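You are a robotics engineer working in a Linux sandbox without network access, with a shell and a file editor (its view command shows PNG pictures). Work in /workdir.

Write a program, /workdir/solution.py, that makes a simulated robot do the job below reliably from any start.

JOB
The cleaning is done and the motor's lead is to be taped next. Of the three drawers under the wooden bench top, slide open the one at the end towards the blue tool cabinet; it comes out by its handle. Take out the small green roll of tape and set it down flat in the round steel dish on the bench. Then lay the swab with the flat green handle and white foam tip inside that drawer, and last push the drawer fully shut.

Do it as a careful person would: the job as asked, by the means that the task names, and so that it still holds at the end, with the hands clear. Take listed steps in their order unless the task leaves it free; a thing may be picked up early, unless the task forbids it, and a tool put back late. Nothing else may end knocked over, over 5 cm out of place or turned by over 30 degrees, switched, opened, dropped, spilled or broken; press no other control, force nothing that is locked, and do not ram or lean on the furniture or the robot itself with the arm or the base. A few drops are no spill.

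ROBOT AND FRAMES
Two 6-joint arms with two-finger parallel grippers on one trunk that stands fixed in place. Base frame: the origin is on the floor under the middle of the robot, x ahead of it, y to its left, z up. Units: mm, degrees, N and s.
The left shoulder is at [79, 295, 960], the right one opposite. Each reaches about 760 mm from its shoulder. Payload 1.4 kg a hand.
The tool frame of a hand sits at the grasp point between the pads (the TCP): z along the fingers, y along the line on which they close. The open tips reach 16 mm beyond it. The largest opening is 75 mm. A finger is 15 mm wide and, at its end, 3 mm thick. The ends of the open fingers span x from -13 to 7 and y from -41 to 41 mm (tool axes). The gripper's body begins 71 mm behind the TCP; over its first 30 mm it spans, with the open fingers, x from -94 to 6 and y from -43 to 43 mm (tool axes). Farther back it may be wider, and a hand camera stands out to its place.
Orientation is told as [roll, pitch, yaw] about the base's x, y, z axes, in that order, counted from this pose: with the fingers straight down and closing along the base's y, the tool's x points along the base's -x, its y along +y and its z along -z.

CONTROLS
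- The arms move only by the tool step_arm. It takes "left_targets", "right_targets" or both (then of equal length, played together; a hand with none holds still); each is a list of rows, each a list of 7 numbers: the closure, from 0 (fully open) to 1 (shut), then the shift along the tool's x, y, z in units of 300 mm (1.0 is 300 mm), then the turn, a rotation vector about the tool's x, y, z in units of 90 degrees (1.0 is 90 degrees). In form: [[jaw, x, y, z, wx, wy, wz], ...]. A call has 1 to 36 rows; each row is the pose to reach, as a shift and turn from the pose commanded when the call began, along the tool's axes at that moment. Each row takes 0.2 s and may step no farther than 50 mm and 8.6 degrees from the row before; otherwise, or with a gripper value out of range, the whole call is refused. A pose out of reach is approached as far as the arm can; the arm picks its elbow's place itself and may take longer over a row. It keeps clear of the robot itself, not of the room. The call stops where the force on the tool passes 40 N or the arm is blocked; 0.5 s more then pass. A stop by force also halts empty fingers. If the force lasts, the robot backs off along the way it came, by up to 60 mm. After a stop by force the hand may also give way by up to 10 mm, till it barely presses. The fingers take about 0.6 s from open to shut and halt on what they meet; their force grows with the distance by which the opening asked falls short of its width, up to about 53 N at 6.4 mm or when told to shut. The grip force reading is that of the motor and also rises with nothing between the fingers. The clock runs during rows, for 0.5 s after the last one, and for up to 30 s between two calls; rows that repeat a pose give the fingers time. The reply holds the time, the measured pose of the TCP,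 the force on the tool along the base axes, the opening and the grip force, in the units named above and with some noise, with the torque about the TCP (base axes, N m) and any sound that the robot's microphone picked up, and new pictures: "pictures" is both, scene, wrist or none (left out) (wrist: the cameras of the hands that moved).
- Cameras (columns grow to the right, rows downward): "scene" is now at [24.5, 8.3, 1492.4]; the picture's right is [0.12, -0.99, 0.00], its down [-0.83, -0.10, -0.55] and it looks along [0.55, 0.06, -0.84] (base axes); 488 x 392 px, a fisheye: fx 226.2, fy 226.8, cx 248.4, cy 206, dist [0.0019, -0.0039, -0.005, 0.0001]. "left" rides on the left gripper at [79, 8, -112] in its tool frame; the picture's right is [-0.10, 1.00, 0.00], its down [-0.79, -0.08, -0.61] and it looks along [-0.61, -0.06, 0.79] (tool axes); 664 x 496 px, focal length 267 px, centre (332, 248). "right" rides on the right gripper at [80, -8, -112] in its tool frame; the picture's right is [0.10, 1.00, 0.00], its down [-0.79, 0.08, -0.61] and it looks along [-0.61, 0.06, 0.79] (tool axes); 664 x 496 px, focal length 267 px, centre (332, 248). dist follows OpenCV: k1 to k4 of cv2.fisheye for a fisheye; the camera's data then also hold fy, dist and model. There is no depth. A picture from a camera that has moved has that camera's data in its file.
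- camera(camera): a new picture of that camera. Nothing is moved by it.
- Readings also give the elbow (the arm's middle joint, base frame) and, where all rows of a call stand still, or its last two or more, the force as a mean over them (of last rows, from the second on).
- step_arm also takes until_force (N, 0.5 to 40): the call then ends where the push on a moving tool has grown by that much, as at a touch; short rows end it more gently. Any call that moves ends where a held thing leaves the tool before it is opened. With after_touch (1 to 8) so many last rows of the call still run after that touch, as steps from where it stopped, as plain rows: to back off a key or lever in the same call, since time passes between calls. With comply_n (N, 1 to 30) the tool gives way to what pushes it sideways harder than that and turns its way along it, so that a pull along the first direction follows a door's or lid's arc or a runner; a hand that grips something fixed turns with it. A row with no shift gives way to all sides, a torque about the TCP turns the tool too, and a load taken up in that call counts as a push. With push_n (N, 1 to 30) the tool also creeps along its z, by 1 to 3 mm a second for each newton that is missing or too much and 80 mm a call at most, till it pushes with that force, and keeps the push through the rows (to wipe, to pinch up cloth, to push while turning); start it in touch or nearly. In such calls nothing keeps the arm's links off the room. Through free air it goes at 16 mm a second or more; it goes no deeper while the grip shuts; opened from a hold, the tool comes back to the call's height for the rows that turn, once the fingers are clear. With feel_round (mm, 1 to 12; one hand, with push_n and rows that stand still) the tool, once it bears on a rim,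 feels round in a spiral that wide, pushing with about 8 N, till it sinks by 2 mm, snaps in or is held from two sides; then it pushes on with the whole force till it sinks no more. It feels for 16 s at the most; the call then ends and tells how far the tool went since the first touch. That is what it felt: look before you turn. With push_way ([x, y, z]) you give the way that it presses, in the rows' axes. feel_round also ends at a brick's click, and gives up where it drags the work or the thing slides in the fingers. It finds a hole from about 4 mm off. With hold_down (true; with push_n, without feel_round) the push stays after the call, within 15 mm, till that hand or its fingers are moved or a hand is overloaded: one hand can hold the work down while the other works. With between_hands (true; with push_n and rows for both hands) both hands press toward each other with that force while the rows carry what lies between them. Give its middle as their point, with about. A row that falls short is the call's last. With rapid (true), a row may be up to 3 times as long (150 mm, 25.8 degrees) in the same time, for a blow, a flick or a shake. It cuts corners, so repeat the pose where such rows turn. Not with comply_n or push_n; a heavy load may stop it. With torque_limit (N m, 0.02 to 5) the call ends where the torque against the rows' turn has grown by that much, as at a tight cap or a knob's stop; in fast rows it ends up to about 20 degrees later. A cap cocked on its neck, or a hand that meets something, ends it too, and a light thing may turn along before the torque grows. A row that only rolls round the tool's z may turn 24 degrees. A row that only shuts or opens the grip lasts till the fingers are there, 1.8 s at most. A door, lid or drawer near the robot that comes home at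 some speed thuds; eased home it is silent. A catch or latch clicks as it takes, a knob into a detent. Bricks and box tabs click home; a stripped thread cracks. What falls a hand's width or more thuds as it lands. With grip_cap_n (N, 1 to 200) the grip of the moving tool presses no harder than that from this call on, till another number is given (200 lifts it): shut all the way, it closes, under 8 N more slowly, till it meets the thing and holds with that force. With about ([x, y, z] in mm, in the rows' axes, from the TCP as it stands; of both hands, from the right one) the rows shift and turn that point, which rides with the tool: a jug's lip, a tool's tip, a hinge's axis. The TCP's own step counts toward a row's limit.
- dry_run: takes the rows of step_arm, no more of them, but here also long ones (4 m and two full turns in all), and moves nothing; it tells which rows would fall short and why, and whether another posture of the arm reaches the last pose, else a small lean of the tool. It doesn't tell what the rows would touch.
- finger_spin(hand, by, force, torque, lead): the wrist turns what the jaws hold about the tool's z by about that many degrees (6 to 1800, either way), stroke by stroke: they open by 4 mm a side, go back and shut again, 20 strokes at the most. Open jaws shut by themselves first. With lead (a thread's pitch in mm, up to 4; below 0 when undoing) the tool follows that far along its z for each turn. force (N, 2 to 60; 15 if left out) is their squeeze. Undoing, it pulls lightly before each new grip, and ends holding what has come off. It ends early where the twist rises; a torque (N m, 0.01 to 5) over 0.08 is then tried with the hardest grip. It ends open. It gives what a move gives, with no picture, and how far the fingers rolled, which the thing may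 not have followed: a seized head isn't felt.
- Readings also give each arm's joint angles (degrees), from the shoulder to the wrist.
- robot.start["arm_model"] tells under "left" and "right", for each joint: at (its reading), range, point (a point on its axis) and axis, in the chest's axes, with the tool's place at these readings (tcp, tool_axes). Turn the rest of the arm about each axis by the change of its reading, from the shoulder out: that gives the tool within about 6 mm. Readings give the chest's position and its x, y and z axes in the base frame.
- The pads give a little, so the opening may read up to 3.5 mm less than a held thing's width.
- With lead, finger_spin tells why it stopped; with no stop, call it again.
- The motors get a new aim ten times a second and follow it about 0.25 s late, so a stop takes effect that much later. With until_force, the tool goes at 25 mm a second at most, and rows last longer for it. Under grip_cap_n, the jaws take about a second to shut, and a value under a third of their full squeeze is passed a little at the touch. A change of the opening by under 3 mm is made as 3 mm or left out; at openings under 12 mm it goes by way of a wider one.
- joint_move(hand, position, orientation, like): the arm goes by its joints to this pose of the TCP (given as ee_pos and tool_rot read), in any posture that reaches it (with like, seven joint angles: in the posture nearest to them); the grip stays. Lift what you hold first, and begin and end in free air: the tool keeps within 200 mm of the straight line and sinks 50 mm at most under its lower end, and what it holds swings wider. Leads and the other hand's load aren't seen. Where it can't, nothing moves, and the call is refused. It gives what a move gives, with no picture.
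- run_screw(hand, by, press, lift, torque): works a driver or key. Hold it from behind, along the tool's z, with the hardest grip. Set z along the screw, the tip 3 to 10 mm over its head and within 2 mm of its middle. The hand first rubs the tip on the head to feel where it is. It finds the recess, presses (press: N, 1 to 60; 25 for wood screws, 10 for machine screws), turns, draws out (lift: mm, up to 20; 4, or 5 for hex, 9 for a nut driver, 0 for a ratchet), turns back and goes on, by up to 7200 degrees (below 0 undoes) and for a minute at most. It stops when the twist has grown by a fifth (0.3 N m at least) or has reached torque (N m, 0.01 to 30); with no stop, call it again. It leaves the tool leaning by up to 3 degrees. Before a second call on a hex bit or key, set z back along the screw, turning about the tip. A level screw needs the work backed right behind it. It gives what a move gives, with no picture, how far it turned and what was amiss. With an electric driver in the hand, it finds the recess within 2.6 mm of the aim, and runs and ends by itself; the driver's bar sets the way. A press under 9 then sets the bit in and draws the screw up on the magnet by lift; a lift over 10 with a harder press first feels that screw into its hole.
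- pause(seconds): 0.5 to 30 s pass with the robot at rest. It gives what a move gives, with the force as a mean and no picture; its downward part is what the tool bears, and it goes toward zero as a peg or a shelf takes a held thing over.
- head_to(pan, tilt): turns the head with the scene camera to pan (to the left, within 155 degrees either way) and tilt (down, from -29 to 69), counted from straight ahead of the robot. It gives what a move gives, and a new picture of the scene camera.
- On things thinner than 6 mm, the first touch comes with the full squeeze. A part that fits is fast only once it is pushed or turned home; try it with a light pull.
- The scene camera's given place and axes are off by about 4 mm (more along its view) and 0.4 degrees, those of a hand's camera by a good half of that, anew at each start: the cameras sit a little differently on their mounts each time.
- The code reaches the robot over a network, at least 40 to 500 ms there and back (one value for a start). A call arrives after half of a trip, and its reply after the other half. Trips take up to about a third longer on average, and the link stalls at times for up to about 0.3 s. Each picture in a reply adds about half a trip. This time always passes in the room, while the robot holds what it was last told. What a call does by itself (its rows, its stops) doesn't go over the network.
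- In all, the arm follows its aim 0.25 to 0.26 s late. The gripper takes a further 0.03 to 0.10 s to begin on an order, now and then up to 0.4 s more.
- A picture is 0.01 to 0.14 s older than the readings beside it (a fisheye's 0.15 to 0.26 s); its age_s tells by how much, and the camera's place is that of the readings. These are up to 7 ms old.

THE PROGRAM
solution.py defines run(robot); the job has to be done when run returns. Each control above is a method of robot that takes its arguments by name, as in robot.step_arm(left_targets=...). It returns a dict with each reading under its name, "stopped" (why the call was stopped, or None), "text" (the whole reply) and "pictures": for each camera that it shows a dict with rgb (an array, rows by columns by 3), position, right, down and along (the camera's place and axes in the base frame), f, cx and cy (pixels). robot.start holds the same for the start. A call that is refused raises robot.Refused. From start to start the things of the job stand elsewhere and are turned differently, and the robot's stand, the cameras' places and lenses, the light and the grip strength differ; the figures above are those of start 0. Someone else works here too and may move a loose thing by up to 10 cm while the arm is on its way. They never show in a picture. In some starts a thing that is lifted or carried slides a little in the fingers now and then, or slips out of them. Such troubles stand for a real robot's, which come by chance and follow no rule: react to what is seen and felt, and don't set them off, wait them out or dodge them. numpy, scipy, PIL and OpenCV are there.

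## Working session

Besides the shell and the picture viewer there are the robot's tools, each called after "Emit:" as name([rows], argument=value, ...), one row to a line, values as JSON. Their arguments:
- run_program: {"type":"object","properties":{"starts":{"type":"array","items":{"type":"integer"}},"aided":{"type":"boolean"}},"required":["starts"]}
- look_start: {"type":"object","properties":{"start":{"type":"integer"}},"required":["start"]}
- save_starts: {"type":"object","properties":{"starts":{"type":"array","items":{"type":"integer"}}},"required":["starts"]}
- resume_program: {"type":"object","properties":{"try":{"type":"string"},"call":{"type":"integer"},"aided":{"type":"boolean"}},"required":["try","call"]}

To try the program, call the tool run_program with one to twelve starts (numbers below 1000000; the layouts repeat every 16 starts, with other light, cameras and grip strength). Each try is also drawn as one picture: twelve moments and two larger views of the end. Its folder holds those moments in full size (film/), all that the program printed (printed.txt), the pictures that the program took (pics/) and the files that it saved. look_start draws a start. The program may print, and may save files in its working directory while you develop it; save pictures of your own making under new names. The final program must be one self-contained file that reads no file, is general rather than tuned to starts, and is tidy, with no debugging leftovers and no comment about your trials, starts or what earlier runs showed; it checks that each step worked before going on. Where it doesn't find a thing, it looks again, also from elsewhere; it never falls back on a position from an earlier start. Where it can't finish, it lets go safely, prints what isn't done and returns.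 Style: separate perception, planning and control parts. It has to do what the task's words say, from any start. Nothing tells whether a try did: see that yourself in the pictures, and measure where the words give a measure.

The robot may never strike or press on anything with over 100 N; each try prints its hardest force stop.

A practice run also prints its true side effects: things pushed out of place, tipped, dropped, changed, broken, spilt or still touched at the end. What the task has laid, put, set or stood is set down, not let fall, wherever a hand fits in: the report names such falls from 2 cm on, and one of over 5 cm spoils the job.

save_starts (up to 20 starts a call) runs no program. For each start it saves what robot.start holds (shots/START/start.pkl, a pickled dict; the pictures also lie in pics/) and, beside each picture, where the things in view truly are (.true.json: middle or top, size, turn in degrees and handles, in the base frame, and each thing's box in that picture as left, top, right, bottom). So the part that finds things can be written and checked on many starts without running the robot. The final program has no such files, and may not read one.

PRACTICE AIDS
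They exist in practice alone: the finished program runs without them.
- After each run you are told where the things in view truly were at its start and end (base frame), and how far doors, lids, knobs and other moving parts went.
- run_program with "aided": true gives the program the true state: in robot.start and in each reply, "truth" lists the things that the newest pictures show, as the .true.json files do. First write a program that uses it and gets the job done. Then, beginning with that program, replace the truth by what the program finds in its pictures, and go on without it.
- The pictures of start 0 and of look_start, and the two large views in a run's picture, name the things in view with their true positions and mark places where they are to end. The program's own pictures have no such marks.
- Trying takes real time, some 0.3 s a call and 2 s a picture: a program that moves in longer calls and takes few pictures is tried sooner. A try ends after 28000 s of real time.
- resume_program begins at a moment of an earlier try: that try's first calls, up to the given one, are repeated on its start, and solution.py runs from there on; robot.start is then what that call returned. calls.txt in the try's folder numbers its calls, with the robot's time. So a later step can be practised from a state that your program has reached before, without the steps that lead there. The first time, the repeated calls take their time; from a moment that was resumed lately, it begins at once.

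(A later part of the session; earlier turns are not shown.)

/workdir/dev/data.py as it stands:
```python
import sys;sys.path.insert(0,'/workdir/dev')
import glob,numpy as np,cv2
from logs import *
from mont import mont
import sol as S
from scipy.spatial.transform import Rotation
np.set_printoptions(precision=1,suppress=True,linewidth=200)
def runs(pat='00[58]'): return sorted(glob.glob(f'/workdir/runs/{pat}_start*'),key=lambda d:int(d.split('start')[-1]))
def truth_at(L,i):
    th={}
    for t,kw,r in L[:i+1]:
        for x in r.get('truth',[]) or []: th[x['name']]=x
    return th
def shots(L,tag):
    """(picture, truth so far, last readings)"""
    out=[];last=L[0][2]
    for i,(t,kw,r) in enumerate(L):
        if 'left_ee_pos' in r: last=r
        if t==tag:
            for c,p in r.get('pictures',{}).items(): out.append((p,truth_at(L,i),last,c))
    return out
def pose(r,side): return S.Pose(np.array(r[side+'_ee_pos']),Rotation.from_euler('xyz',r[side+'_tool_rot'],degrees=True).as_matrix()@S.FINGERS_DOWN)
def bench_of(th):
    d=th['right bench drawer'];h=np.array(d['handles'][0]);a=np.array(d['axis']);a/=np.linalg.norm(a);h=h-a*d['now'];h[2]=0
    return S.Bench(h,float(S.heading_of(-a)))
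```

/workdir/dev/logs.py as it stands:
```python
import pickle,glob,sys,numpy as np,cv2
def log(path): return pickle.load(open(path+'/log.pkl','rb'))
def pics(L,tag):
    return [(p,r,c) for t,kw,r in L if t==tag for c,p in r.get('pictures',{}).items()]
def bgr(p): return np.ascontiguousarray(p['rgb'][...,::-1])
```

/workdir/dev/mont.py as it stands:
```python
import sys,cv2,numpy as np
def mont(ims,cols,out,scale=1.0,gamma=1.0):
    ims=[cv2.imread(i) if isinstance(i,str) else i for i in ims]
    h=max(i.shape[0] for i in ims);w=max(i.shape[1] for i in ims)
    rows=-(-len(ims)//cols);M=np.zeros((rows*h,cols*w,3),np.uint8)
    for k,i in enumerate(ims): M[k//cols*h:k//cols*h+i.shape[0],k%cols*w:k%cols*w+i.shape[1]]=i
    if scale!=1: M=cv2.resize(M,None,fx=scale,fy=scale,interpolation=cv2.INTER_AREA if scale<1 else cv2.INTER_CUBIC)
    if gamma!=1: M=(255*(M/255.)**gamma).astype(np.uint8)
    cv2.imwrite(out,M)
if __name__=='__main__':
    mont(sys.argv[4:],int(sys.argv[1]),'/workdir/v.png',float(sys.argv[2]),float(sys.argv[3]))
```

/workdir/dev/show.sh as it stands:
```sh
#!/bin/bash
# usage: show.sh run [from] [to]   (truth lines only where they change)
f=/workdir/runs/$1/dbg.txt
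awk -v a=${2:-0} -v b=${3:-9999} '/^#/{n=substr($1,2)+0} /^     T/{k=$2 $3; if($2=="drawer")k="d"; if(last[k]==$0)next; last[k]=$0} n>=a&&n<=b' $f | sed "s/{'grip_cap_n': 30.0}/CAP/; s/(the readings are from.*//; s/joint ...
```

```bash
cd /workdir && cat > /tmp/a.py <<'EOF'
import sys;sys.path.insert(0,'/workdir/dev')
from data import *
for d in sorted(glob.glob('/workdir/runs/01[012]_start*')):
    L=log(d)
    print(d)
    for t,kw,r in L:
        if kw.get('until_force')==14.0:
            th={x['name']:x for x in r.get('truth',[])}
            sd='left' if 'left_targets' in kw else 'right'
            print('  ',kw['n'],len(kw[sd+'_targets']),(r['stopped'] or '')[:20],r[sd+'_ee_pos'],r[sd+'_wrist_force'],th.get('right bench drawer',{}).get('now'),[l for l in r['text'].split('\n') if 'sound' in l or 'heard' in l or 'click' in l or 'thud' in l])
L=log('/workdir/runs/012_start48')
for t,kw,r in L:
    if kw.get('n') in(134,135): print(r['text']); print([x for x in r['truth'] if x['name']=='right bench drawer'])
EOF
python3 /tmp/a.py; grep -il "click" runs/*/dbg.txt runs/*/calls.txt | head
```

```text
/workdir/runs/010_start32
/workdir/runs/010_start38Traceback (most recent call last):
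  File "/tmp/a.py", line 4, in <module>
    L=log(d)
  File "/workdir/dev/logs.py", line 2, in log
    def log(path): return pickle.load(open(path+'/log.pkl','rb'))
                                      ~~~~^^^^^^^^^^^^^^^^^^^^^^
FileNotFoundError: [Errno 2] No such file or directory: '/workdir/runs/011_start32/log.pkl'
```

```bash
cd /workdir && for r in 48 34 36 35; do echo == $r; dev/show.sh 012_start$r 0 34 | grep -v "T tape\|T dish\|T swab" | tail -28; done
```

```text
== 48
#16 t=45.0 r n=2 p=[612.2 122.5 719.3] F=[3.9 0.1 -1.3] o=44.0 g=0.0   
#17 t=46.5 r n=2 p=[603.6 115.2 699.4] F=[-9.8 -6.6 5.4] o=44.0 g=0.0   
#18 t=47.7 r n=3 p=[610.5 121.2 712.8] F=[-0.7 0.1 -2.6] o=44.0 g=0.0   
#19 t=49.4 r n=14 p=[616.0 125.2 722.9] F=[0.4 -0.4 0.5] o=44.0 g=0.2 {'until_force': 16.0} stopped in row 5 (right hand): the force on the tool changed by as much as was asked; the commanded pose now
     T drawer -0.0
#20 t=50.5 r n=12 p=[616.4 125.8 724.0] F=[-2.4 -2.2 1.6] o=44.0 g=0.0 {'until_force': 16.0} stopped in row 2 (right hand): the force on the tool changed by as much as was asked; the commanded pose no
#21 t=51.8 r n=12 p=[615.8 125.0 720.8] F=[1.3 0.7 -0.6] o=44.0 g=0.1 {'until_force': 16.0} stopped in row 3 (right hand): the force on the tool changed by as much as was asked; the commanded pose now
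#22 t=54.5 r n=3 p=[609.8 121.4 710.7] F=[-0.4 0.2 -0.1] o=9.9 g=29.8 CAP  
     T drawer 0.0
#23 t=56.8 r n=8 p=[534.2 43.0 709.5] F=[7.1 5.2 -1.9] o=9.9 g=29.4   
     T drawer 108.0
#24 t=59.1 r n=8 p=[454.2 -35.4 708.4] F=[3.5 3.9 -0.8] o=9.9 g=29.1   
     T drawer 219.4
#25 t=61.2 r n=7 p=[389.4 -99.0 708.2] F=[1.4 4.1 -2.1] o=9.9 g=29.6   
     T drawer 309.8
#26 t=62.1 r n=1 p=[388.2 -98.2 707.6] F=[2.0 0.7 0.0] o=9.9 g=29.4   
     T drawer 310.0
#27 t=63.6 r n=3 p=[388.1 -98.4 707.9] F=[0.7 0.4 -3.6] o=44.0 g=0.1 CAP  
#28 t=65.2 r n=4 p=[363.9 -120.5 740.3] F=[-1.4 1.4 -3.6] o=44.0 g=0.0   
#29 t=73.4 r n=29 p=[-121.1 -518.6 1000.5] F=[2.0 -0.7 -3.3] o=44.0 g=0.1   
#30 head_to {'pan': 17.83929668435008 'tilt': 55.0} 
LOCATED tape [527.8 -44.7 677. ] 0.0 [684.6 341.4 800. ]
TAKE left t30.0 h-45 [523.4 -40.3 684.4] hov[ 0.  0. 70.] goal=False q=[-35.6  73.2  59.3  17.8  -4.7   8.2]
#31 t=83.8 l n=30 p=[557.7 200.2 983.3] F=[-8.0 1.1 -2.9] o=75.0 g=0.2   
#32 t=87.1 l n=13 p=[532.5 -45.2 775.7] F=[-0.2 0.1 2.6] o=75.0 g=0.2   
#33 camera {'camera': 'left'} 
SEEN tape [524.  -45.4 683.3] 0.0 [ 1.4 -1.   0. ]
#34 t=89.1 l n=4 p=[517.8 -40.8 720.8] F=[0.9 -0.3 1.4] o=75.0 g=0.1   
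== 34
#17 t=46.5 l n=7 p=[325.2 228.4 702.5] F=[-0.9 -5.8 0.5] o=9.9 g=29.3   
     T drawer 305.3
#18 t=47.4 l n=1 p=[324.9 228.1 702.4] F=[1.2 2.0 0.0] o=9.9 g=29.2   
     T drawer 305.6
#19 t=49.1 l n=3 p=[324.5 228.0 702.5] F=[0.4 -1.9 0.5] o=43.8 g=0.1 CAP  
#20 t=50.4 l n=3 p=[320.0 267.8 717.7] F=[0.5 -2.9 2.1] o=43.8 g=0.1   
#21 t=59.3 l n=30 p=[-121.9 519.0 1002.6] F=[0.9 0.5 -0.2] o=43.8 g=0.0   
#22 head_to {'pan': 2.0195138133018284 'tilt': 55.0} 
LOCATED tape [389.7  98.6 677. ] 0.0 [657.6 -24.7 800. ]
TAKE left t30.0 h-120 [392.8 103.9 684.4] hov[ 0.  0. 70.] goal=False q=[-23.8  53.2 100.7  29.6 -29.8  97.1]
#23 t=68.2 l n=22 p=[331.3 209.2 1002.9] F=[4.6 -1.2 2.3] o=74.9 g=0.0   
#24 t=71.9 l n=15 p=[401.9 99.3 766.1] F=[-2.7 0.1 1.4] o=74.9 g=0.0   
#25 camera {'camera': 'left'} 
SEEN tape [395.9  80.1 682.4] 0.0 [-0.6  0.2  0. ]
#26 t=73.5 l n=2 p=[401.5 82.3 762.5] F=[-4.7 2.2 2.3] o=74.9 g=0.0   
#27 t=74.8 l n=3 p=[398.6 85.7 721.5] F=[-1.8 -0.8 2.9] o=74.9 g=0.0   
#28 camera {'camera': 'left'} 
SEEN tape [394.9  79.6 680. ] 0.0 [-1.  0.  0.]
#29 t=76.5 l n=3 p=[396.5 86.1 697.9] F=[-0.7 -1.2 2.0] o=74.9 g=0.1   
#30 t=77.4 l n=1 p=[403.8 82.2 693.8] F=[-1.2 -0.4 1.1] o=74.9 g=0.0   
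#31 t=78.5 l n=2 p=[397.3 86.2 686.6] F=[-0.2 0.2 3.1] o=74.9 g=0.0   
#32 t=79.7 l n=2 p=[397.4 83.8 686.7] F=[-6.0 2.8 7.4] o=74.6 g=0.1   
     T drawer 305.2
#33 t=80.8 l n=2 p=[398.4 84.2 685.9] F=[-2.1 1.2 9.4] o=74.6 g=0.0   
     T drawer 303.8
#34 camera {'camera': 'left'} 
SEEN tape [397.3  77.4 678.3] 0.0 [-1.9 -1.5  0. ]
OFFSET -1.55 [-1.7  2.7  9.8]
== 36
#14 t=61.0 l n=22 p=[327.4 206.3 1003.8] F=[0.9 -0.6 0.3] o=75.1 g=0.0   
#15 t=64.5 l n=13 p=[569.9 104.2 765.0] F=[-6.1 3.8 3.7] o=75.1 g=0.1   
#16 t=65.7 l n=2 p=[564.4 111.5 748.9] F=[-1.9 0.4 2.6] o=75.1 g=0.1   
#17 camera {'camera': 'left'} 
HANDLE 0.42 [ 2.7 -0.4  3.4]
SETBACK the drawer's handle is not where it should be
#18 t=74.3 l n=30 p=[47.3 587.0 1002.7] F=[0.3 2.6 -0.1] o=75.1 g=0.0   
#19 t=76.4 l n=6 p=[-123.7 520.0 1002.3] F=[-3.2 5.7 2.6] o=75.1 g=0.0   
#20 t=83.2 r n=21 p=[336.9 -235.3 1004.6] F=[-5.0 -0.6 -3.0] o=75.1 g=0.0   
#21 t=87.8 r n=19 p=[591.5 90.7 772.0] F=[-4.5 -3.4 3.9] o=75.1 g=0.1   
#22 t=89.3 r n=3 p=[582.6 82.0 743.3] F=[-4.6 -2.8 4.1] o=75.1 g=0.0   
#23 camera {'camera': 'right'} 
HANDLE 0.79 [-6.   0.7 18. ]
#24 t=92.0 r n=3 p=[592.8 111.4 748.8] F=[-4.2 -3.9 1.7] o=44.0 g=0.0   
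#25 t=93.2 r n=1 p=[591.0 106.9 741.1] F=[-3.3 -2.1 2.9] o=44.0 g=0.1   
#26 t=94.8 r n=3 p=[595.6 106.8 748.3] F=[-6.3 -4.6 0.8] o=44.0 g=0.0   
#27 t=96.0 r n=1 p=[591.9 109.1 745.3] F=[6.5 3.7 -2.7] o=44.0 g=0.1   
#28 t=97.3 r n=2 p=[603.7 126.8 737.3] F=[-13.2 -9.8 5.5] o=44.0 g=0.1   
#29 t=98.4 r n=1 p=[603.1 125.1 731.7] F=[1.1 0.1 -0.2] o=44.0 g=0.1   
#30 t=100.7 r n=7 p=[611.3 138.0 721.7] F=[-8.8 -6.6 4.5] o=44.0 g=0.0 {'until_force': 16.0}  
     T drawer -0.0
#31 t=103.3 r n=3 p=[610.2 138.1 717.0] F=[3.0 2.7 0.6] o=10.0 g=27.3 CAP  
#32 t=105.8 r n=8 p=[535.2 60.3 714.3] F=[7.1 7.1 -6.1] o=9.5 g=32.5   
     T drawer 98.1
#33 t=108.2 r n=8 p=[455.9 -20.1 717.1] F=[4.7 4.8 -9.4] o=9.5 g=32.3   
     T drawer 214.2
#34 t=110.2 r n=5 p=[406.2 -70.1 715.7] F=[3.7 2.6 -6.0] o=9.5 g=32.4   
     T drawer 284.0
== 35
#15 t=48.7 r n=3 p=[583.4 16.2 711.3] F=[-2.4 -1.1 2.9] o=9.8 g=33.0 CAP  
#16 t=51.3 r n=8 p=[509.7 -62.6 710.8] F=[5.0 3.8 -2.7] o=9.8 g=32.9   
     T drawer 106.8
#17 t=53.8 r n=8 p=[432.2 -140.0 709.3] F=[3.3 2.3 -2.7] o=9.8 g=32.6   
     T drawer 215.5
#18 t=56.0 r n=7 p=[367.1 -205.5 707.8] F=[1.8 4.6 -3.5] o=9.7 g=32.9   
     T drawer 306.8
#19 t=57.1 r n=1 p=[367.0 -205.3 707.3] F=[0.8 0.0 -0.6] o=9.7 g=32.9   
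#20 t=58.8 r n=3 p=[367.0 -205.1 707.4] F=[-1.1 -0.3 0.0] o=43.7 g=0.1 CAP  
     T drawer 306.9
#21 t=60.2 r n=3 p=[348.0 -233.7 732.3] F=[0.1 1.1 -4.6] o=43.7 g=0.0   
#22 t=67.8 r n=31 p=[-118.7 -518.4 1002.1] F=[2.6 -0.3 -1.8] o=43.7 g=0.0   
#23 head_to {'pan': 8.54818634297899 'tilt': 55.0} 
LOCATED tape [ 523.3 -165.9  677. ] 0.0 [658.3 393.4 800. ]
TAKE left t40.0 h-45 [ 518.1 -160.7  683.6] hov[ 0.  0. 70.] goal=False q=[-45.2  90.8  26.7  22.5   0.1  -0.1]
#24 t=79.2 l n=33 p=[588.7 138.2 972.7] F=[-8.4 1.5 -3.0] o=75.0 g=0.1   
#25 t=82.9 l n=14 p=[525.0 -168.8 779.4] F=[-9.7 10.6 2.7] o=75.0 g=0.0   
#26 camera {'camera': 'left'} 
SEEN tape [ 507.4 -181.9  696.2] 0.0 [-2.7 -2.7  0. ]
#27 t=84.8 l n=2 p=[496.9 -175.0 760.8] F=[9.8 -10.6 -2.5] o=75.0 g=0.2   
#28 t=86.5 l n=4 p=[502.8 -174.6 735.4] F=[-0.3 -0.9 1.2] o=75.0 g=0.0   
#29 t=87.6 l n=1 p=[500.7 -177.1 732.1] F=[-6.3 6.3 1.7] o=75.0 g=0.0   
#30 camera {'camera': 'left'} 
SEEN tape [ 502.2 -182.7  694.7] 0.0 [-3.  -2.4  0. ]
#31 t=89.8 l n=3 p=[493.9 -178.7 710.3] F=[1.0 1.2 2.1] o=75.0 g=0.1   
#32 t=91.1 l n=2 p=[501.9 -181.1 711.3] F=[-11.8 11.4 4.5] o=75.0 g=0.0   
#33 t=92.3 l n=2 p=[497.3 -181.2 702.5] F=[-1.6 2.0 1.8] o=75.0 g=0.0   
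#34 t=93.6 l n=2 p=[498.9 -178.8 699.1] F=[-6.5 7.2 4.2] o=75.0 g=0.1   
```

```bash
cd /workdir && sed -i "s/glob.glob('\/workdir\/runs\/01\[012\]_start\*')/glob.glob('\/workdir\/runs\/012_start*')/" /tmp/a.py && python3 /tmp/a.py; grep -il "click" runs/*/dbg.txt runs/*/calls.txt | head; tail -12 runs/012_start48/calls.txt
```

```text
/workdir/runs/012_start33
/workdir/runs/012_start34
   110 25 stopped in row 21 (l [677.5, 128.4, 714.9] [2.7, -0.3, -1.0] 5.0 []
   111 11 stopped in row 3 (le [675.9, 128.6, 712.3] [14.4, -1.4, -4.8] 5.0 []
/workdir/runs/012_start35
   132 27 stopped in row 18 (l [483.6, 131.5, 714.2] [0.0, -0.4, -2.1] -0.0 ['heard: thud']
   133 16 stopped in row 8 (le [486.1, 130.2, 710.3] [-0.1, -0.8, -0.1] -0.0 []
/workdir/runs/012_start36
   138 25 stopped in row 20 (l [506.5, 251.7, 716.2] [0.0, -0.3, 0.2] 4.4 []
   139 12 stopped in row 6 (le [506.4, 252.2, 716.4] [-0.6, -0.1, 0.6] 4.4 []
/workdir/runs/012_start37
   96 25 stopped in row 17 (l [594.8, 204.5, 714.5] [3.2, 2.3, -2.6] -0.0 []
   97 15 stopped in row 4 (le [592.6, 204.4, 712.3] [3.7, 1.5, -2.0] -0.0 []
/workdir/runs/012_start39
   196 25 stopped in row 21 (l [584.5, 184.8, 715.0] [-0.4, -1.1, 0.3] -0.0 ['heard: thud']
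   197 10 stopped in row 6 (le [586.1, 183.3, 715.3] [1.8, -2.3, -0.5] -0.0 []
/workdir/runs/012_start40
   137 24 stopped in row 22 (l [687.9, 50.5, 715.3] [0.3, 0.0, -0.6] -0.0 ['heard: thud']
   138 11 stopped in row 2 (le [688.6, 51.1, 716.2] [4.9, -1.0, -1.0] -0.0 []
/workdir/runs/012_start48
   134 26 stopped in row 20 (l [506.1, 246.8, 713.6] [-0.5, -1.4, 0.3] 7.1 []
   135 12 stopped in row 6 (le [505.4, 246.7, 713.5] [-0.6, -1.2, -0.3] 7.1 []
time_s: 293.9
left_ee_pos: [506.1, 246.8, 713.6]
left_tool_rot: [0.4, -58.7, 27.8]
left_wrist_force: [-0.5, -1.4, 0.3]
left_ft_torque: [0.01, 0.0, 0.03]
left_opening: 0.0
left_finger_force: 40.5
left_joint angles: [17.8, 50.9, 0.0, 124.8, -44.4, 128.0, 28.1]
left_elbow: [273.9, 231.0, 1127.0]
right_ee_pos: [-119.5, -519.9, 1006.5]
right_tool_rot: [0.1, -6.2, -129.8]
right_wrist_force: [0.2, 0.4, -0.3]
right_ft_torque: [0.02, 0.03, -0.01]
right_opening: 0.0
right_finger_force: 34.8
right_joint angles: [-129.3, 6.8, 0.0, 90.6, 76.5, 90.0, 0.5]
right_elbow: [27.9, -340.0, 1222.0]
left joints allow a turn about the tool's z of: [150.0, -90.0]
chest position: [0.3, -0.1, 960.2]
chest axes: [[1.0, 0.0, 0.0], [0.0, 1.0, 0.0], [0.0, 0.0, 1.0]]
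head pan, tilt: [17.9, 54.9]
stopped in row 20 (left hand): the force on the tool changed by as much as was asked; the commanded pose now lies on the row's line, as far along as the tool got
[{'name': 'right bench drawer', 'centre': [745.0, 249.0, 691.0], 'handles': [[612.0, 116.0, 705.0]], 'moves': 'slides', 'axis': [-0.71, -0.71, 0.0], 'now': 7.1, 'shut_open': [0.0, 330.0]}]
time_s: 295.7
left_ee_pos: [505.4, 246.7, 713.5]
left_tool_rot: [1.1, -58.7, 27.3]
left_wrist_force: [-0.6, -1.2, -0.3]
left_ft_torque: [-0.01, 0.05, 0.03]
left_opening: 0.0
left_finger_force: 40.9
left_joint angles: [18.0, 50.9, 0.0, 124.9, -44.3, 128.3, 28.0]
left_elbow: [274.0, 230.9, 1125.9]
right_ee_pos: [-119.4, -520.0, 1006.5]
right_tool_rot: [0.1, -6.2, -129.8]
right_wrist_force: [-0.6, -0.7, 0.3]
right_ft_torque: [-0.01, 0.01, -0.04]
right_opening: 0.0
right_finger_force: 34.5
right_joint angles: [-129.3, 6.8, 0.0, 90.6, 76.5, 90.0, 0.5]
right_elbow: [27.9, -340.0, 1222.0]
left joints allow a turn about the tool's z of: [150.0, -90.0]
chest position: [0.3, -0.1, 960.2]
chest axes: [[1.0, 0.0, 0.0], [0.0, 1.0, 0.0], [0.0, 0.0, 1.0]]
head pan, tilt: [17.9, 54.9]
stopped in row 6 (left hand): the force on the tool changed by as much as was asked; the commanded pose now lies on the row's line, as far along as the tool got
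[{'name': 'right bench drawer', 'centre': [745.0, 249.0, 691.0], 'handles': [[612.0, 116.0, 705.0]], 'moves': 'slides', 'axis': [-0.71, -0.71, 0.0], 'now': 7.1, 'shut_open': [0.0, 330.0]}]
133 289.1 s step_arm
134 293.9 s step_arm
135 295.7 s step_arm
136 297.2 s step_arm
137 305.3 s step_arm
138 306.6 s step_arm
139 312.1 s step_arm
140 315.8 s step_arm
141 316.9 s step_arm
142 317.1 s camera
143 328.6 s step_arm
144 330.5 s step_arm
```

```bash
cd /workdir && dev/show.sh 012_start33 18 125 | cut -c1-170
```

```text
#18 t=42.9 l n=3 p=[465.7 237.8 715.2] F=[-1.9 1.4 0.9] o=11.0 g=27.0 CAP  
     T drawer -0.0
#19 t=45.2 l n=8 p=[392.6 319.2 708.4] F=[3.5 -1.6 -3.6] o=9.9 g=29.6   
     T drawer 101.8
#20 t=47.7 l n=8 p=[307.5 401.2 696.2] F=[3.8 -5.4 -0.8] o=9.9 g=29.2   
     T drawer 212.2
#21 t=49.9 l n=7 p=[243.8 461.1 691.9] F=[4.5 -4.2 -3.9] o=9.9 g=29.1   
     T drawer 295.5
#22 t=51.1 l n=2 p=[244.3 461.1 691.7] F=[-0.6 -1.4 1.8] o=9.9 g=29.6   
     T drawer 295.6
#23 t=52.6 l n=3 p=[244.2 461.3 691.7] F=[0.5 -1.4 0.4] o=44.0 g=0.0 CAP  
#24 t=54.3 l n=4 p=[218.9 493.6 710.8] F=[0.6 -3.7 0.6] o=44.0 g=0.1   
#25 t=60.3 l n=26 p=[-119.7 516.8 1002.1] F=[2.1 -1.8 -1.1] o=44.0 g=0.0   
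#26 head_to {'pan': 22.57874766678055 'tilt': 55.0} 
     T tape [335.0 304.0 677.0] 59.0 0
LOCATED tape [336.5 311.7 677. ] 0.0 [705.3  71.4 800. ]
TAKE left t30.0 h90 [336.5 305.5 684.4] hov[ 0.  0. 70.] goal=False q=[ -8.1  41.1 131.3  12.3  29.7 -99.4]
#27 t=70.5 l n=28 p=[351.5 302.8 763.6] F=[0.1 0.9 2.4] o=74.8 g=0.0   
#28 camera {'camera': 'left'} 
SEEN tape [334.3 299.4 682.1] 0.0 [-0.7 -5.4  0. ]
#29 t=72.2 l n=2 p=[335.5 292.4 760.1] F=[3.5 0.0 -2.3] o=74.8 g=0.0   
#30 t=73.5 l n=3 p=[331.5 292.7 719.6] F=[0.7 0.5 3.3] o=74.8 g=0.0   
#31 t=74.7 l n=2 p=[339.8 293.2 724.7] F=[1.2 0.3 -3.3] o=74.8 g=0.0   
#32 t=75.9 l n=2 p=[333.4 292.7 720.8] F=[1.2 -0.2 1.2] o=74.8 g=0.1   
#33 camera {'camera': 'left'} 
SEEN tape [334.7 297.4 679.4] 0.0 [ 0.4 -5.4  0. ]
#34 t=77.7 l n=3 p=[340.7 288.9 699.5] F=[-2.0 1.8 4.0] o=74.8 g=0.1   
     T tape [336.0 304.0 677.0] 60.0 0
#35 t=78.9 l n=2 p=[332.5 292.5 691.8] F=[0.2 -0.2 2.5] o=74.8 g=0.1   
#36 t=80.0 l n=2 p=[336.1 290.5 686.6] F=[-2.8 1.8 6.3] o=75.0 g=0.3   
#37 t=81.2 l n=2 p=[335.9 291.7 685.1] F=[1.2 -3.5 13.2] o=74.8 g=0.1   
#38 t=82.4 l n=2 p=[335.5 291.1 683.9] F=[1.1 -1.4 19.7] o=74.8 g=0.1   
     T drawer 295.7
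     T tape [336.0 305.0 677.0] 60.0 0
#39 camera {'camera': 'left'} 
SEEN tape [335.7 299.3 675.8] 0.0 [ 0.1 -6.   0. ]
OFFSET -2.93 [-2.9 -0.3 11.2]
#40 t=85.0 l n=3 p=[334.0 291.5 683.9] F=[0.6 -3.4 21.3] o=61.2 g=25.4 CAP  
     T drawer 296.5
     T tape [335.0 305.0 678.0] 60.0 0
#41 t=86.6 l n=4 p=[330.7 294.5 718.3] F=[2.7 -1.0 -4.5] o=61.2 g=29.0   
     T drawer 296.6
     T tape [332.0 307.0 708.0] 61.0 1
#42 t=87.9 l n=3 p=[340.1 288.8 758.9] F=[1.1 0.5 -3.6] o=60.7 g=26.9   
     T tape [341.0 305.0 747.0] 57.0 2
PUT left t50.0 h-15 [697.4  73.5 817. ] hov[-18.1   4.9  70. ] goal=True q=[-20.3  72.2  39.6  18.3   4.1  -3.4]
#43 t=93.0 l n=21 p=[677.2 77.2 908.7] F=[-13.7 5.1 -2.7] o=60.5 g=25.3   
     T tape [681.0 86.0 865.0] -52.0 11
#44 camera {'camera': 'left'} 
     T tape [685.0 84.0 875.0] -52.0 12
DISH 0.87 [-2.2 -1.9 10.2] (array([721.2  48.5 799.1]) array([ 0.5 -8.   0. ]))
#45 t=95.7 l n=5 p=[713.6 50.4 865.4] F=[-13.9 6.5 -0.6] o=60.5 g=25.8   
     T tape [721.0 63.0 830.0] -54.0 19
#46 t=96.7 l n=1 p=[716.4 52.8 868.0] F=[10.7 -5.0 0.4] o=60.5 g=25.5   
     T tape [723.0 62.0 836.0] -54.0 20
#47 t=97.7 l n=1 p=[709.0 51.7 855.7] F=[15.7 -6.1 -1.9] o=60.5 g=25.3   
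     T tape [718.0 64.0 823.0] -54.0 18
#48 t=98.6 l n=1 p=[711.2 55.0 860.4] F=[-14.0 5.9 -0.1] o=60.5 g=25.8   
     T tape [719.0 63.0 830.0] -54.0 19
#49 camera {'camera': 'left'} 
     T tape [720.0 63.0 833.0] -54.0 19
DISH 0.93 [-5.2 -1.7  8.8] (array([775.3  63.3 812. ]) array([ 0.2 -8.   0. ]))
#50 t=101.4 l n=5 p=[675.8 79.9 903.9] F=[10.3 -4.5 -0.2] o=60.5 g=25.3   
     T tape [685.0 87.0 873.0] -52.0 12
SETBACK no arm can bring the tape to its place
#51 t=111.3 l n=22 p=[349.8 288.8 764.5] F=[-1.1 0.3 2.7] o=60.5 g=25.9   
     T tape [351.0 304.0 752.0] 54.0 4
#52 t=112.8 l n=4 p=[332.8 291.4 715.9] F=[0.1 0.3 1.4] o=60.5 g=26.0   
     T tape [334.0 307.0 706.0] 54.0 2
#53 t=114.2 l n=3 p=[341.9 290.2 695.5] F=[-2.1 1.4 1.7] o=60.5 g=25.5   
     T tape [343.0 306.0 685.0] 54.0 3
#54 t=115.3 l n=2 p=[336.7 292.3 688.6] F=[-1.2 -0.3 2.9] o=60.5 g=25.7   
     T tape [338.0 307.0 679.0] 54.0 2
#55 t=116.5 l n=2 p=[337.7 290.8 687.0] F=[-3.1 0.5 9.2] o=60.5 g=25.6   
     T tape [338.0 307.0 678.0] 54.0 1
#56 t=117.7 l n=2 p=[337.1 291.9 684.8] F=[0.4 -3.2 18.6] o=60.5 g=25.6   
     T tape [338.0 307.0 678.0] 53.0 1
#57 t=118.7 l n=1 p=[336.9 292.4 684.9] F=[2.9 -5.2 17.6] o=60.5 g=25.9   
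     T drawer 297.0
     T tape [338.0 308.0 678.0] 53.0 1
#58 t=119.6 l n=1 p=[334.8 293.8 684.4] F=[0.7 -4.4 20.8] o=60.5 g=26.3   
     T drawer 299.4
     T tape [336.0 309.0 678.0] 53.0 0
LOWERED 0.41
#59 t=120.8 l n=2 p=[334.9 293.2 686.9] F=[-0.1 -0.4 2.4] o=60.5 g=25.2   
#60 t=122.3 l n=3 p=[338.5 293.2 687.9] F=[-0.2 -0.3 2.4] o=72.6 g=0.0 CAP  
     T drawer 299.9
     T tape [336.0 310.0 677.0] 53.0 0
#61 t=123.7 l n=3 p=[330.0 292.7 716.2] F=[2.4 -2.0 -3.5] o=72.6 g=0.1   
#62 t=125.5 l n=5 p=[354.2 286.3 767.4] F=[0.0 -0.8 -2.4] o=72.6 g=0.0   
#63 t=132.1 l n=28 p=[-124.8 519.5 1001.1] F=[-0.8 2.0 2.1] o=72.6 g=0.1   
#64 head_to {'pan': 22.57874766678055 'tilt': 55.0} 
LOCATED tape [336.8 316.  677. ] 0.0 [705.8  72.  800. ]
TAKE left t30.0 h90 [336.8 309.7 684.4] hov[ 0.  0. 70.] goal=False q=[ -7.3  41.  131.6  11.6  29.7 -98.4]
#65 t=141.4 l n=28 p=[351.2 308.1 764.7] F=[0.1 0.1 1.7] o=72.6 g=0.1   
#66 camera {'camera': 'left'} 
SEEN tape [334.8 305.4 682.7] 0.0 [-0.4 -6.   0. ]
#67 t=142.9 l n=1 p=[334.4 300.0 760.7] F=[2.7 -0.6 -1.0] o=72.6 g=0.1   
#68 t=144.3 l n=3 p=[333.8 298.6 721.4] F=[-1.3 -0.4 2.0] o=72.6 g=0.1   
#69 camera {'camera': 'left'} 
SEEN tape [335.9 303.1 680.5] 0.0 [ 0.4 -5.6  0. ]
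#70 t=146.2 l n=3 p=[341.2 295.1 700.1] F=[-2.3 2.4 2.5] o=72.6 g=0.1   
     T tape [337.0 310.0 677.0] 53.0 0
#71 t=147.4 l n=2 p=[335.3 297.8 693.0] F=[-0.4 -0.4 2.0] o=72.6 g=0.1   
#72 t=148.6 l n=2 p=[338.4 296.8 687.7] F=[-0.8 -0.2 2.0] o=72.6 g=0.3   
#73 t=149.8 l n=2 p=[337.8 296.2 686.0] F=[1.6 -2.0 12.3] o=72.6 g=0.0   
#74 t=150.9 l n=2 p=[337.5 297.3 684.5] F=[-0.7 -2.0 21.0] o=72.6 g=0.0   
     T drawer 300.0
#75 camera {'camera': 'left'} 
SEEN tape [336.9 305.7 676.1] 0.0 [-0.1 -6.3  0. ]
OFFSET -3.4 [-2.9  0.5 11.5]
#76 t=153.5 l n=3 p=[335.4 297.8 683.8] F=[-0.4 -3.2 20.9] o=60.5 g=28.9 CAP  
     T drawer 300.4
     T tape [336.0 310.0 678.0] 53.0 0
#77 t=155.1 l n=4 p=[327.3 300.2 718.1] F=[0.3 -0.6 -2.2] o=60.5 g=28.1   
     T drawer 300.5
     T tape [328.0 312.0 708.0] 54.0 1
#78 t=156.7 l n=4 p=[340.9 296.1 760.3] F=[0.3 1.3 -3.1] o=60.5 g=28.7   
     T tape [342.0 309.0 748.0] 53.0 2
PUT left t50.0 h-15 [697.9  74.1 817. ] hov[-18.1   4.9  70. ] goal=True q=[-20.3  72.3  39.4  18.4   4.   -3.4]
#79 t=161.8 l n=21 p=[677.3 79.6 908.7] F=[-9.3 3.2 -2.4] o=60.5 g=28.4   
     T tape [680.0 91.0 866.0] -52.0 12
#80 camera {'camera': 'left'} 
     T tape [685.0 89.0 879.0] -52.0 13
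DISH 0.9 [-2.2 -0.4  7.7] (array([719.3  48.3 797.1]) array([ 0.5 -8.   0. ]))
#81 t=164.6 l n=5 p=[713.7 48.5 865.0] F=[-12.8 6.0 -0.4] o=60.5 g=27.6   
     T tape [719.0 62.0 827.0] -55.0 20
#82 t=165.5 l n=1 p=[715.4 51.9 862.5] F=[10.6 -4.3 0.4] o=60.5 g=28.4   
     T tape [719.0 62.0 831.0] -55.0 20
#83 t=166.7 l n=1 p=[710.1 50.2 854.7] F=[2.8 -0.7 -0.1] o=60.5 g=27.8   
     T tape [717.0 63.0 823.0] -55.0 19
#84 camera {'camera': 'left'} 
DISH 0.98 [-0.4 -1.5  7.3] (array([787.9  17.  777.3]) array([3.  7.4 0. ]))
#85 t=169.5 l n=5 p=[675.2 82.8 902.7] F=[7.2 -2.7 -0.5] o=60.5 g=27.8   
     T tape [682.0 90.0 872.0] -52.0 12
SETBACK no arm can bring the tape to its place
#86 t=179.5 l n=22 p=[350.4 294.1 762.3] F=[-1.5 0.0 1.8] o=60.5 g=28.0   
     T tape [351.0 307.0 750.0] 53.0 4
#87 t=181.0 l n=4 p=[334.3 298.3 717.8] F=[0.2 0.1 2.4] o=60.5 g=28.4   
     T tape [335.0 310.0 707.0] 53.0 2
#88 t=182.4 l n=3 p=[343.2 296.1 696.8] F=[-0.9 0.2 3.0] o=60.5 g=28.0   
     T tape [344.0 309.0 686.0] 53.0 3
#89 t=183.6 l n=2 p=[335.7 297.1 689.2] F=[-1.3 -0.3 2.6] o=60.5 g=28.6   
     T tape [337.0 310.0 679.0] 53.0 2
#90 t=184.7 l n=2 p=[336.3 297.1 686.8] F=[-3.0 -0.1 8.8] o=60.5 g=27.4   
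     T tape [337.0 310.0 678.0] 53.0 1
#91 t=185.9 l n=2 p=[335.9 298.2 685.4] F=[0.8 -3.9 16.5] o=60.5 g=27.8   
#92 t=186.8 l n=1 p=[334.8 298.9 684.1] F=[-1.1 -4.6 23.1] o=60.5 g=28.3   
     T drawer 301.9
     T tape [336.0 311.0 678.0] 53.0 1
LOWERED -0.53
#93 t=187.8 l n=1 p=[334.7 298.6 687.3] F=[0.5 -2.1 3.2] o=60.5 g=27.8   
     T tape [336.0 311.0 678.0] 52.0 0
#94 t=189.4 l n=3 p=[336.5 298.7 687.3] F=[-0.7 -1.0 3.6] o=73.5 g=0.1 CAP  
     T drawer 302.1
     T tape [336.0 311.0 677.0] 52.0 0
#95 t=190.7 l n=3 p=[332.5 300.8 719.5] F=[4.0 -1.1 -3.7] o=73.5 g=0.0   
#96 t=192.3 l n=4 p=[356.9 291.9 765.6] F=[4.5 0.5 -3.8] o=73.5 g=0.0   
#97 t=198.9 l n=28 p=[-124.1 518.4 1001.3] F=[-1.0 3.1 2.0] o=73.5 g=0.0   
#98 head_to {'pan': 22.57874766678055 'tilt': 55.0} 
LOCATED tape [337.4 316.8 677. ] 0.0 [705.9  72.3 800. ]
TAKE left t30.0 h90 [337.4 310.5 684.4] hov[ 0.  0. 70.] goal=False q=[ -7.1  41.  131.5  11.6  29.7 -98.2]
#99 t=208.4 l n=28 p=[350.9 306.6 764.0] F=[-0.6 0.6 1.6] o=73.5 g=0.0   
#100 camera {'camera': 'left'} 
SEEN tape [334.8 305.3 682.4] 0.0 [ 0. -6.  0.]
#101 t=210.5 l n=2 p=[334.5 298.8 760.3] F=[3.9 0.0 -2.1] o=73.5 g=0.0   
#102 t=211.8 l n=3 p=[332.5 299.7 721.0] F=[0.6 0.1 3.8] o=73.5 g=0.1   
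#103 t=212.9 l n=1 p=[336.5 299.4 721.8] F=[-2.3 0.2 1.8] o=73.5 g=0.0   
#104 camera {'camera': 'left'} 
SEEN tape [335.9 305.6 680.1] 0.0 [ 0.8 -5.1  0. ]
#105 t=214.9 l n=3 p=[343.2 297.9 700.2] F=[1.4 -1.3 -1.6] o=73.5 g=0.5   
     T tape [337.0 311.0 677.0] 51.0 0
#106 t=216.0 l n=2 p=[333.0 299.0 692.2] F=[-1.6 1.2 1.4] o=73.5 g=0.1   
     T tape [338.0 311.0 677.0] 51.0 0
#107 t=217.2 l n=2 p=[338.3 300.6 686.8] F=[-3.4 0.6 5.1] o=73.5 g=0.6   
#108 t=218.3 l n=2 p=[338.2 299.0 685.9] F=[2.9 -2.0 10.8] o=73.5 g=0.1   
     T drawer 302.2
#109 t=219.4 l n=1 p=[337.6 300.0 684.3] F=[-1.1 -2.4 21.2] o=73.5 g=0.1   
#110 camera {'camera': 'left'} 
SEEN tape [337.1 310.7 675. ] 0.0 [-0.4 -6.7  0. ]
OFFSET -3.24 [-4.3  0.3 13.5]
#111 t=222.0 l n=3 p=[336.2 300.2 684.0] F=[-2.2 -2.5 20.2] o=60.3 g=26.8 CAP  
     T drawer 303.0
     T tape [337.0 311.0 677.0] 51.0 0
#112 t=223.6 l n=4 p=[331.1 301.1 718.9] F=[1.5 -0.6 -3.1] o=60.3 g=27.4   
     T drawer 303.2
     T tape [332.0 312.0 708.0] 53.0 1
#113 t=225.1 l n=4 p=[341.1 298.5 760.5] F=[0.0 1.8 -1.7] o=60.3 g=26.6   
     T tape [342.0 311.0 749.0] 52.0 2
PUT left t50.0 h-15 [698.   74.4 817. ] hov[-18.1   4.9  70. ] goal=True q=[-20.2  72.3  39.4  18.4   4.   -3.4]
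#114 t=230.3 l n=21 p=[676.6 81.6 910.4] F=[-15.2 6.3 -2.1] o=60.3 g=26.8   
     T tape [678.0 92.0 870.0] -53.0 11
#115 camera {'camera': 'left'} 
     T tape [683.0 90.0 878.0] -53.0 13
DISH 0.9 [ 0.5 -2.1  7.7] (array([718.5  50.2 797.2]) array([-0.2 -8.   0. ]))
#116 t=232.8 l n=5 p=[712.8 51.9 863.3] F=[-14.4 6.6 -0.3] o=60.3 g=26.7   
     T tape [719.0 64.0 830.0] -56.0 20
#117 camera {'camera': 'left'} 
     T tape [720.0 64.0 833.0] -56.0 20
DISH 1.0 [-0.2 -1.8  7.1] (array([772.9  59.9 813.8]) array([-0.2 -8.   0. ]))
#118 t=235.5 l n=6 p=[671.8 85.3 899.5] F=[11.7 -4.8 -0.8] o=60.3 g=27.0   
     T tape [677.0 93.0 869.0] -53.0 11
SETBACK no arm can bring the tape to its place
#119 t=243.8 l n=21 p=[349.9 299.5 764.2] F=[-0.5 -1.1 2.4] o=59.4 g=27.8   
     T tape [351.0 310.0 752.0] 47.0 5
#120 t=245.3 l n=4 p=[335.3 299.8 718.5] F=[1.4 -0.6 0.9] o=59.4 g=27.8   
     T tape [336.0 311.0 708.0] 48.0 3
#121 t=246.7 l n=3 p=[344.2 298.4 698.3] F=[-1.3 -0.2 4.0] o=59.4 g=27.6   
     T tape [345.0 310.0 687.0] 48.0 4
#122 t=247.8 l n=2 p=[335.3 301.0 689.8] F=[1.2 -1.1 0.1] o=59.4 g=28.2   
     T tape [336.0 311.0 679.0] 48.0 3
#123 t=249.0 l n=2 p=[335.5 300.2 687.6] F=[-3.2 -0.3 8.9] o=59.4 g=28.1   
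     T tape [336.0 311.0 678.0] 47.0 2
#124 t=250.2 l n=2 p=[335.0 301.4 686.1] F=[-0.8 -3.7 17.7] o=59.4 g=28.3   
     T tape [336.0 312.0 678.0] 47.0 1
#125 t=251.3 l n=2 p=[335.6 301.9 684.7] F=[-4.5 -1.7 19.9] o=59.4 g=27.9   
     T tape [336.0 312.0 677.0] 47.0 0
LOWERED 0.12
```

```bash
cd /workdir && cat dev/p2.py dev/mont.py; cat > /tmp/a.py <<'EOF'
import sys;sys.path.insert(0,'/workdir/dev')
from data import *
L=log('/workdir/runs/012_start33')
ims=[]
for t,kw,r in L:
    if kw.get('n') in(44,49,80,84):
        ims.append(r['pictures']['left']['rgb'][...,::-1])
cv2.imwrite('/workdir/v.png',np.vstack([np.hstack(ims[:2]),np.hstack(ims[2:])]))
EOF
python3 /tmp/a.py
```

```text
from data import *
import time,sys
which=sys.argv[1];W,H=(240,640) if which in("handle","at") else (440,440);ims=[]
def draw(p,view,outline,P,G):
    im=(255*(bgr(p)/255.)**.7).astype(np.uint8);im[~np.isfinite(view.colours[...,0])]//=2
    px=view.project(P.place(outline(view,P)[0]));c=px.mean(0)
    im=cv2.resize(im,None,fx=2,fy=2)
    for x in px: cv2.circle(im,tuple(np.int32(x*2+1)),1,(0,0,255),-1)
    M=np.float32([[1,0,-c[0]*2+W/2],[0,1,-c[1]*2+H/2]]);return cv2.warpAffine(im,M,(W,H))
for d in runs():
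    L=log(d);tag={'handle':'handle_pre','at':'handle_at','tape':'view insulating tape','dish':'view steel parts dish','swab':'view foam swab'}[which]
    sh=shots(L,tag)
    if not sh: continue
    p,th,r,side=sh[0];T=pose(r,side);view=S.hand_view(p,T,r[side+'_opening']);b=bench_of(th);sp=(0,)
    if which in('handle','at'): G=S.Pose(b.handle(0),b.axes);o=S.handle_outline;sp=(-6,-3,0,3,6)
    if which=='tape': G=S.Pose(np.array(th['insulating tape']['centre']),np.eye(3));o=S.tape_outline
    if which=='dish': G=S.Pose(np.array(th['steel parts dish']['centre'])*[1,1,0]+[0,0,800],np.eye(3));o=S.dish_outline
    if which=='swab':
        R=S.turn('z',th['foam swab']['yaw']);G=S.Pose(np.array(th['foam swab']['centre'])*[1,1,0]+[0,0,804]-14*R[:,0],R);o=S.swab_outline;sp=(-8,-4,0,4,8)
    t0=time.time();P,q=S.fit_outline(view,o,G,spins=sp);t1=time.time()
    rng=np.random.default_rng(0);sc=[S.fit_outline(view,o,G.shifted(rng.normal(size=3)*[10,10,5]),spins=sp)[0].position-P.position for _ in range(4)]
    print(d[-2:],side[0],'tilt',round(np.degrees(np.arccos(-T.axes[2,2]))),'r',round(S.radial_distance(T.position,S.SHOULDER[side])),f'q {q:.2f}','d',P.position-G.position,'tool',(P.position-G.position)@T.axes,'rot',S.rotation_vector(P.axes@G.axes.T)@T.axes,'scatter',np.abs(np.array(sc)@T.axes).max(0),f'{t1-t0:.1f}s')
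    ims.append(draw(p,view,o,P,G))
mont(ims,2200//W,'/workdir/v.png',0.7)
import sys,cv2,numpy as np
def mont(ims,cols,out,scale=1.0,gamma=1.0):
    ims=[cv2.imread(i) if isinstance(i,str) else i for i in ims]
    h=max(i.shape[0] for i in ims);w=max(i.shape[1] for i in ims)
    rows=-(-len(ims)//cols);M=np.zeros((rows*h,cols*w,3),np.uint8)
    for k,i in enumerate(ims): M[k//cols*h:k//cols*h+i.shape[0],k%cols*w:k%cols*w+i.shape[1]]=i
    if scale!=1: M=cv2.resize(M,None,fx=scale,fy=scale,interpolation=cv2.INTER_AREA if scale<1 else cv2.INTER_CUBIC)
    if gamma!=1: M=(255*(M/255.)**gamma).astype(np.uint8)
    cv2.imwrite(out,M)
if __name__=='__main__':
    mont(sys.argv[4:],int(sys.argv[1]),'/workdir/v.png',float(sys.argv[2]),float(sys.argv[3]))
```

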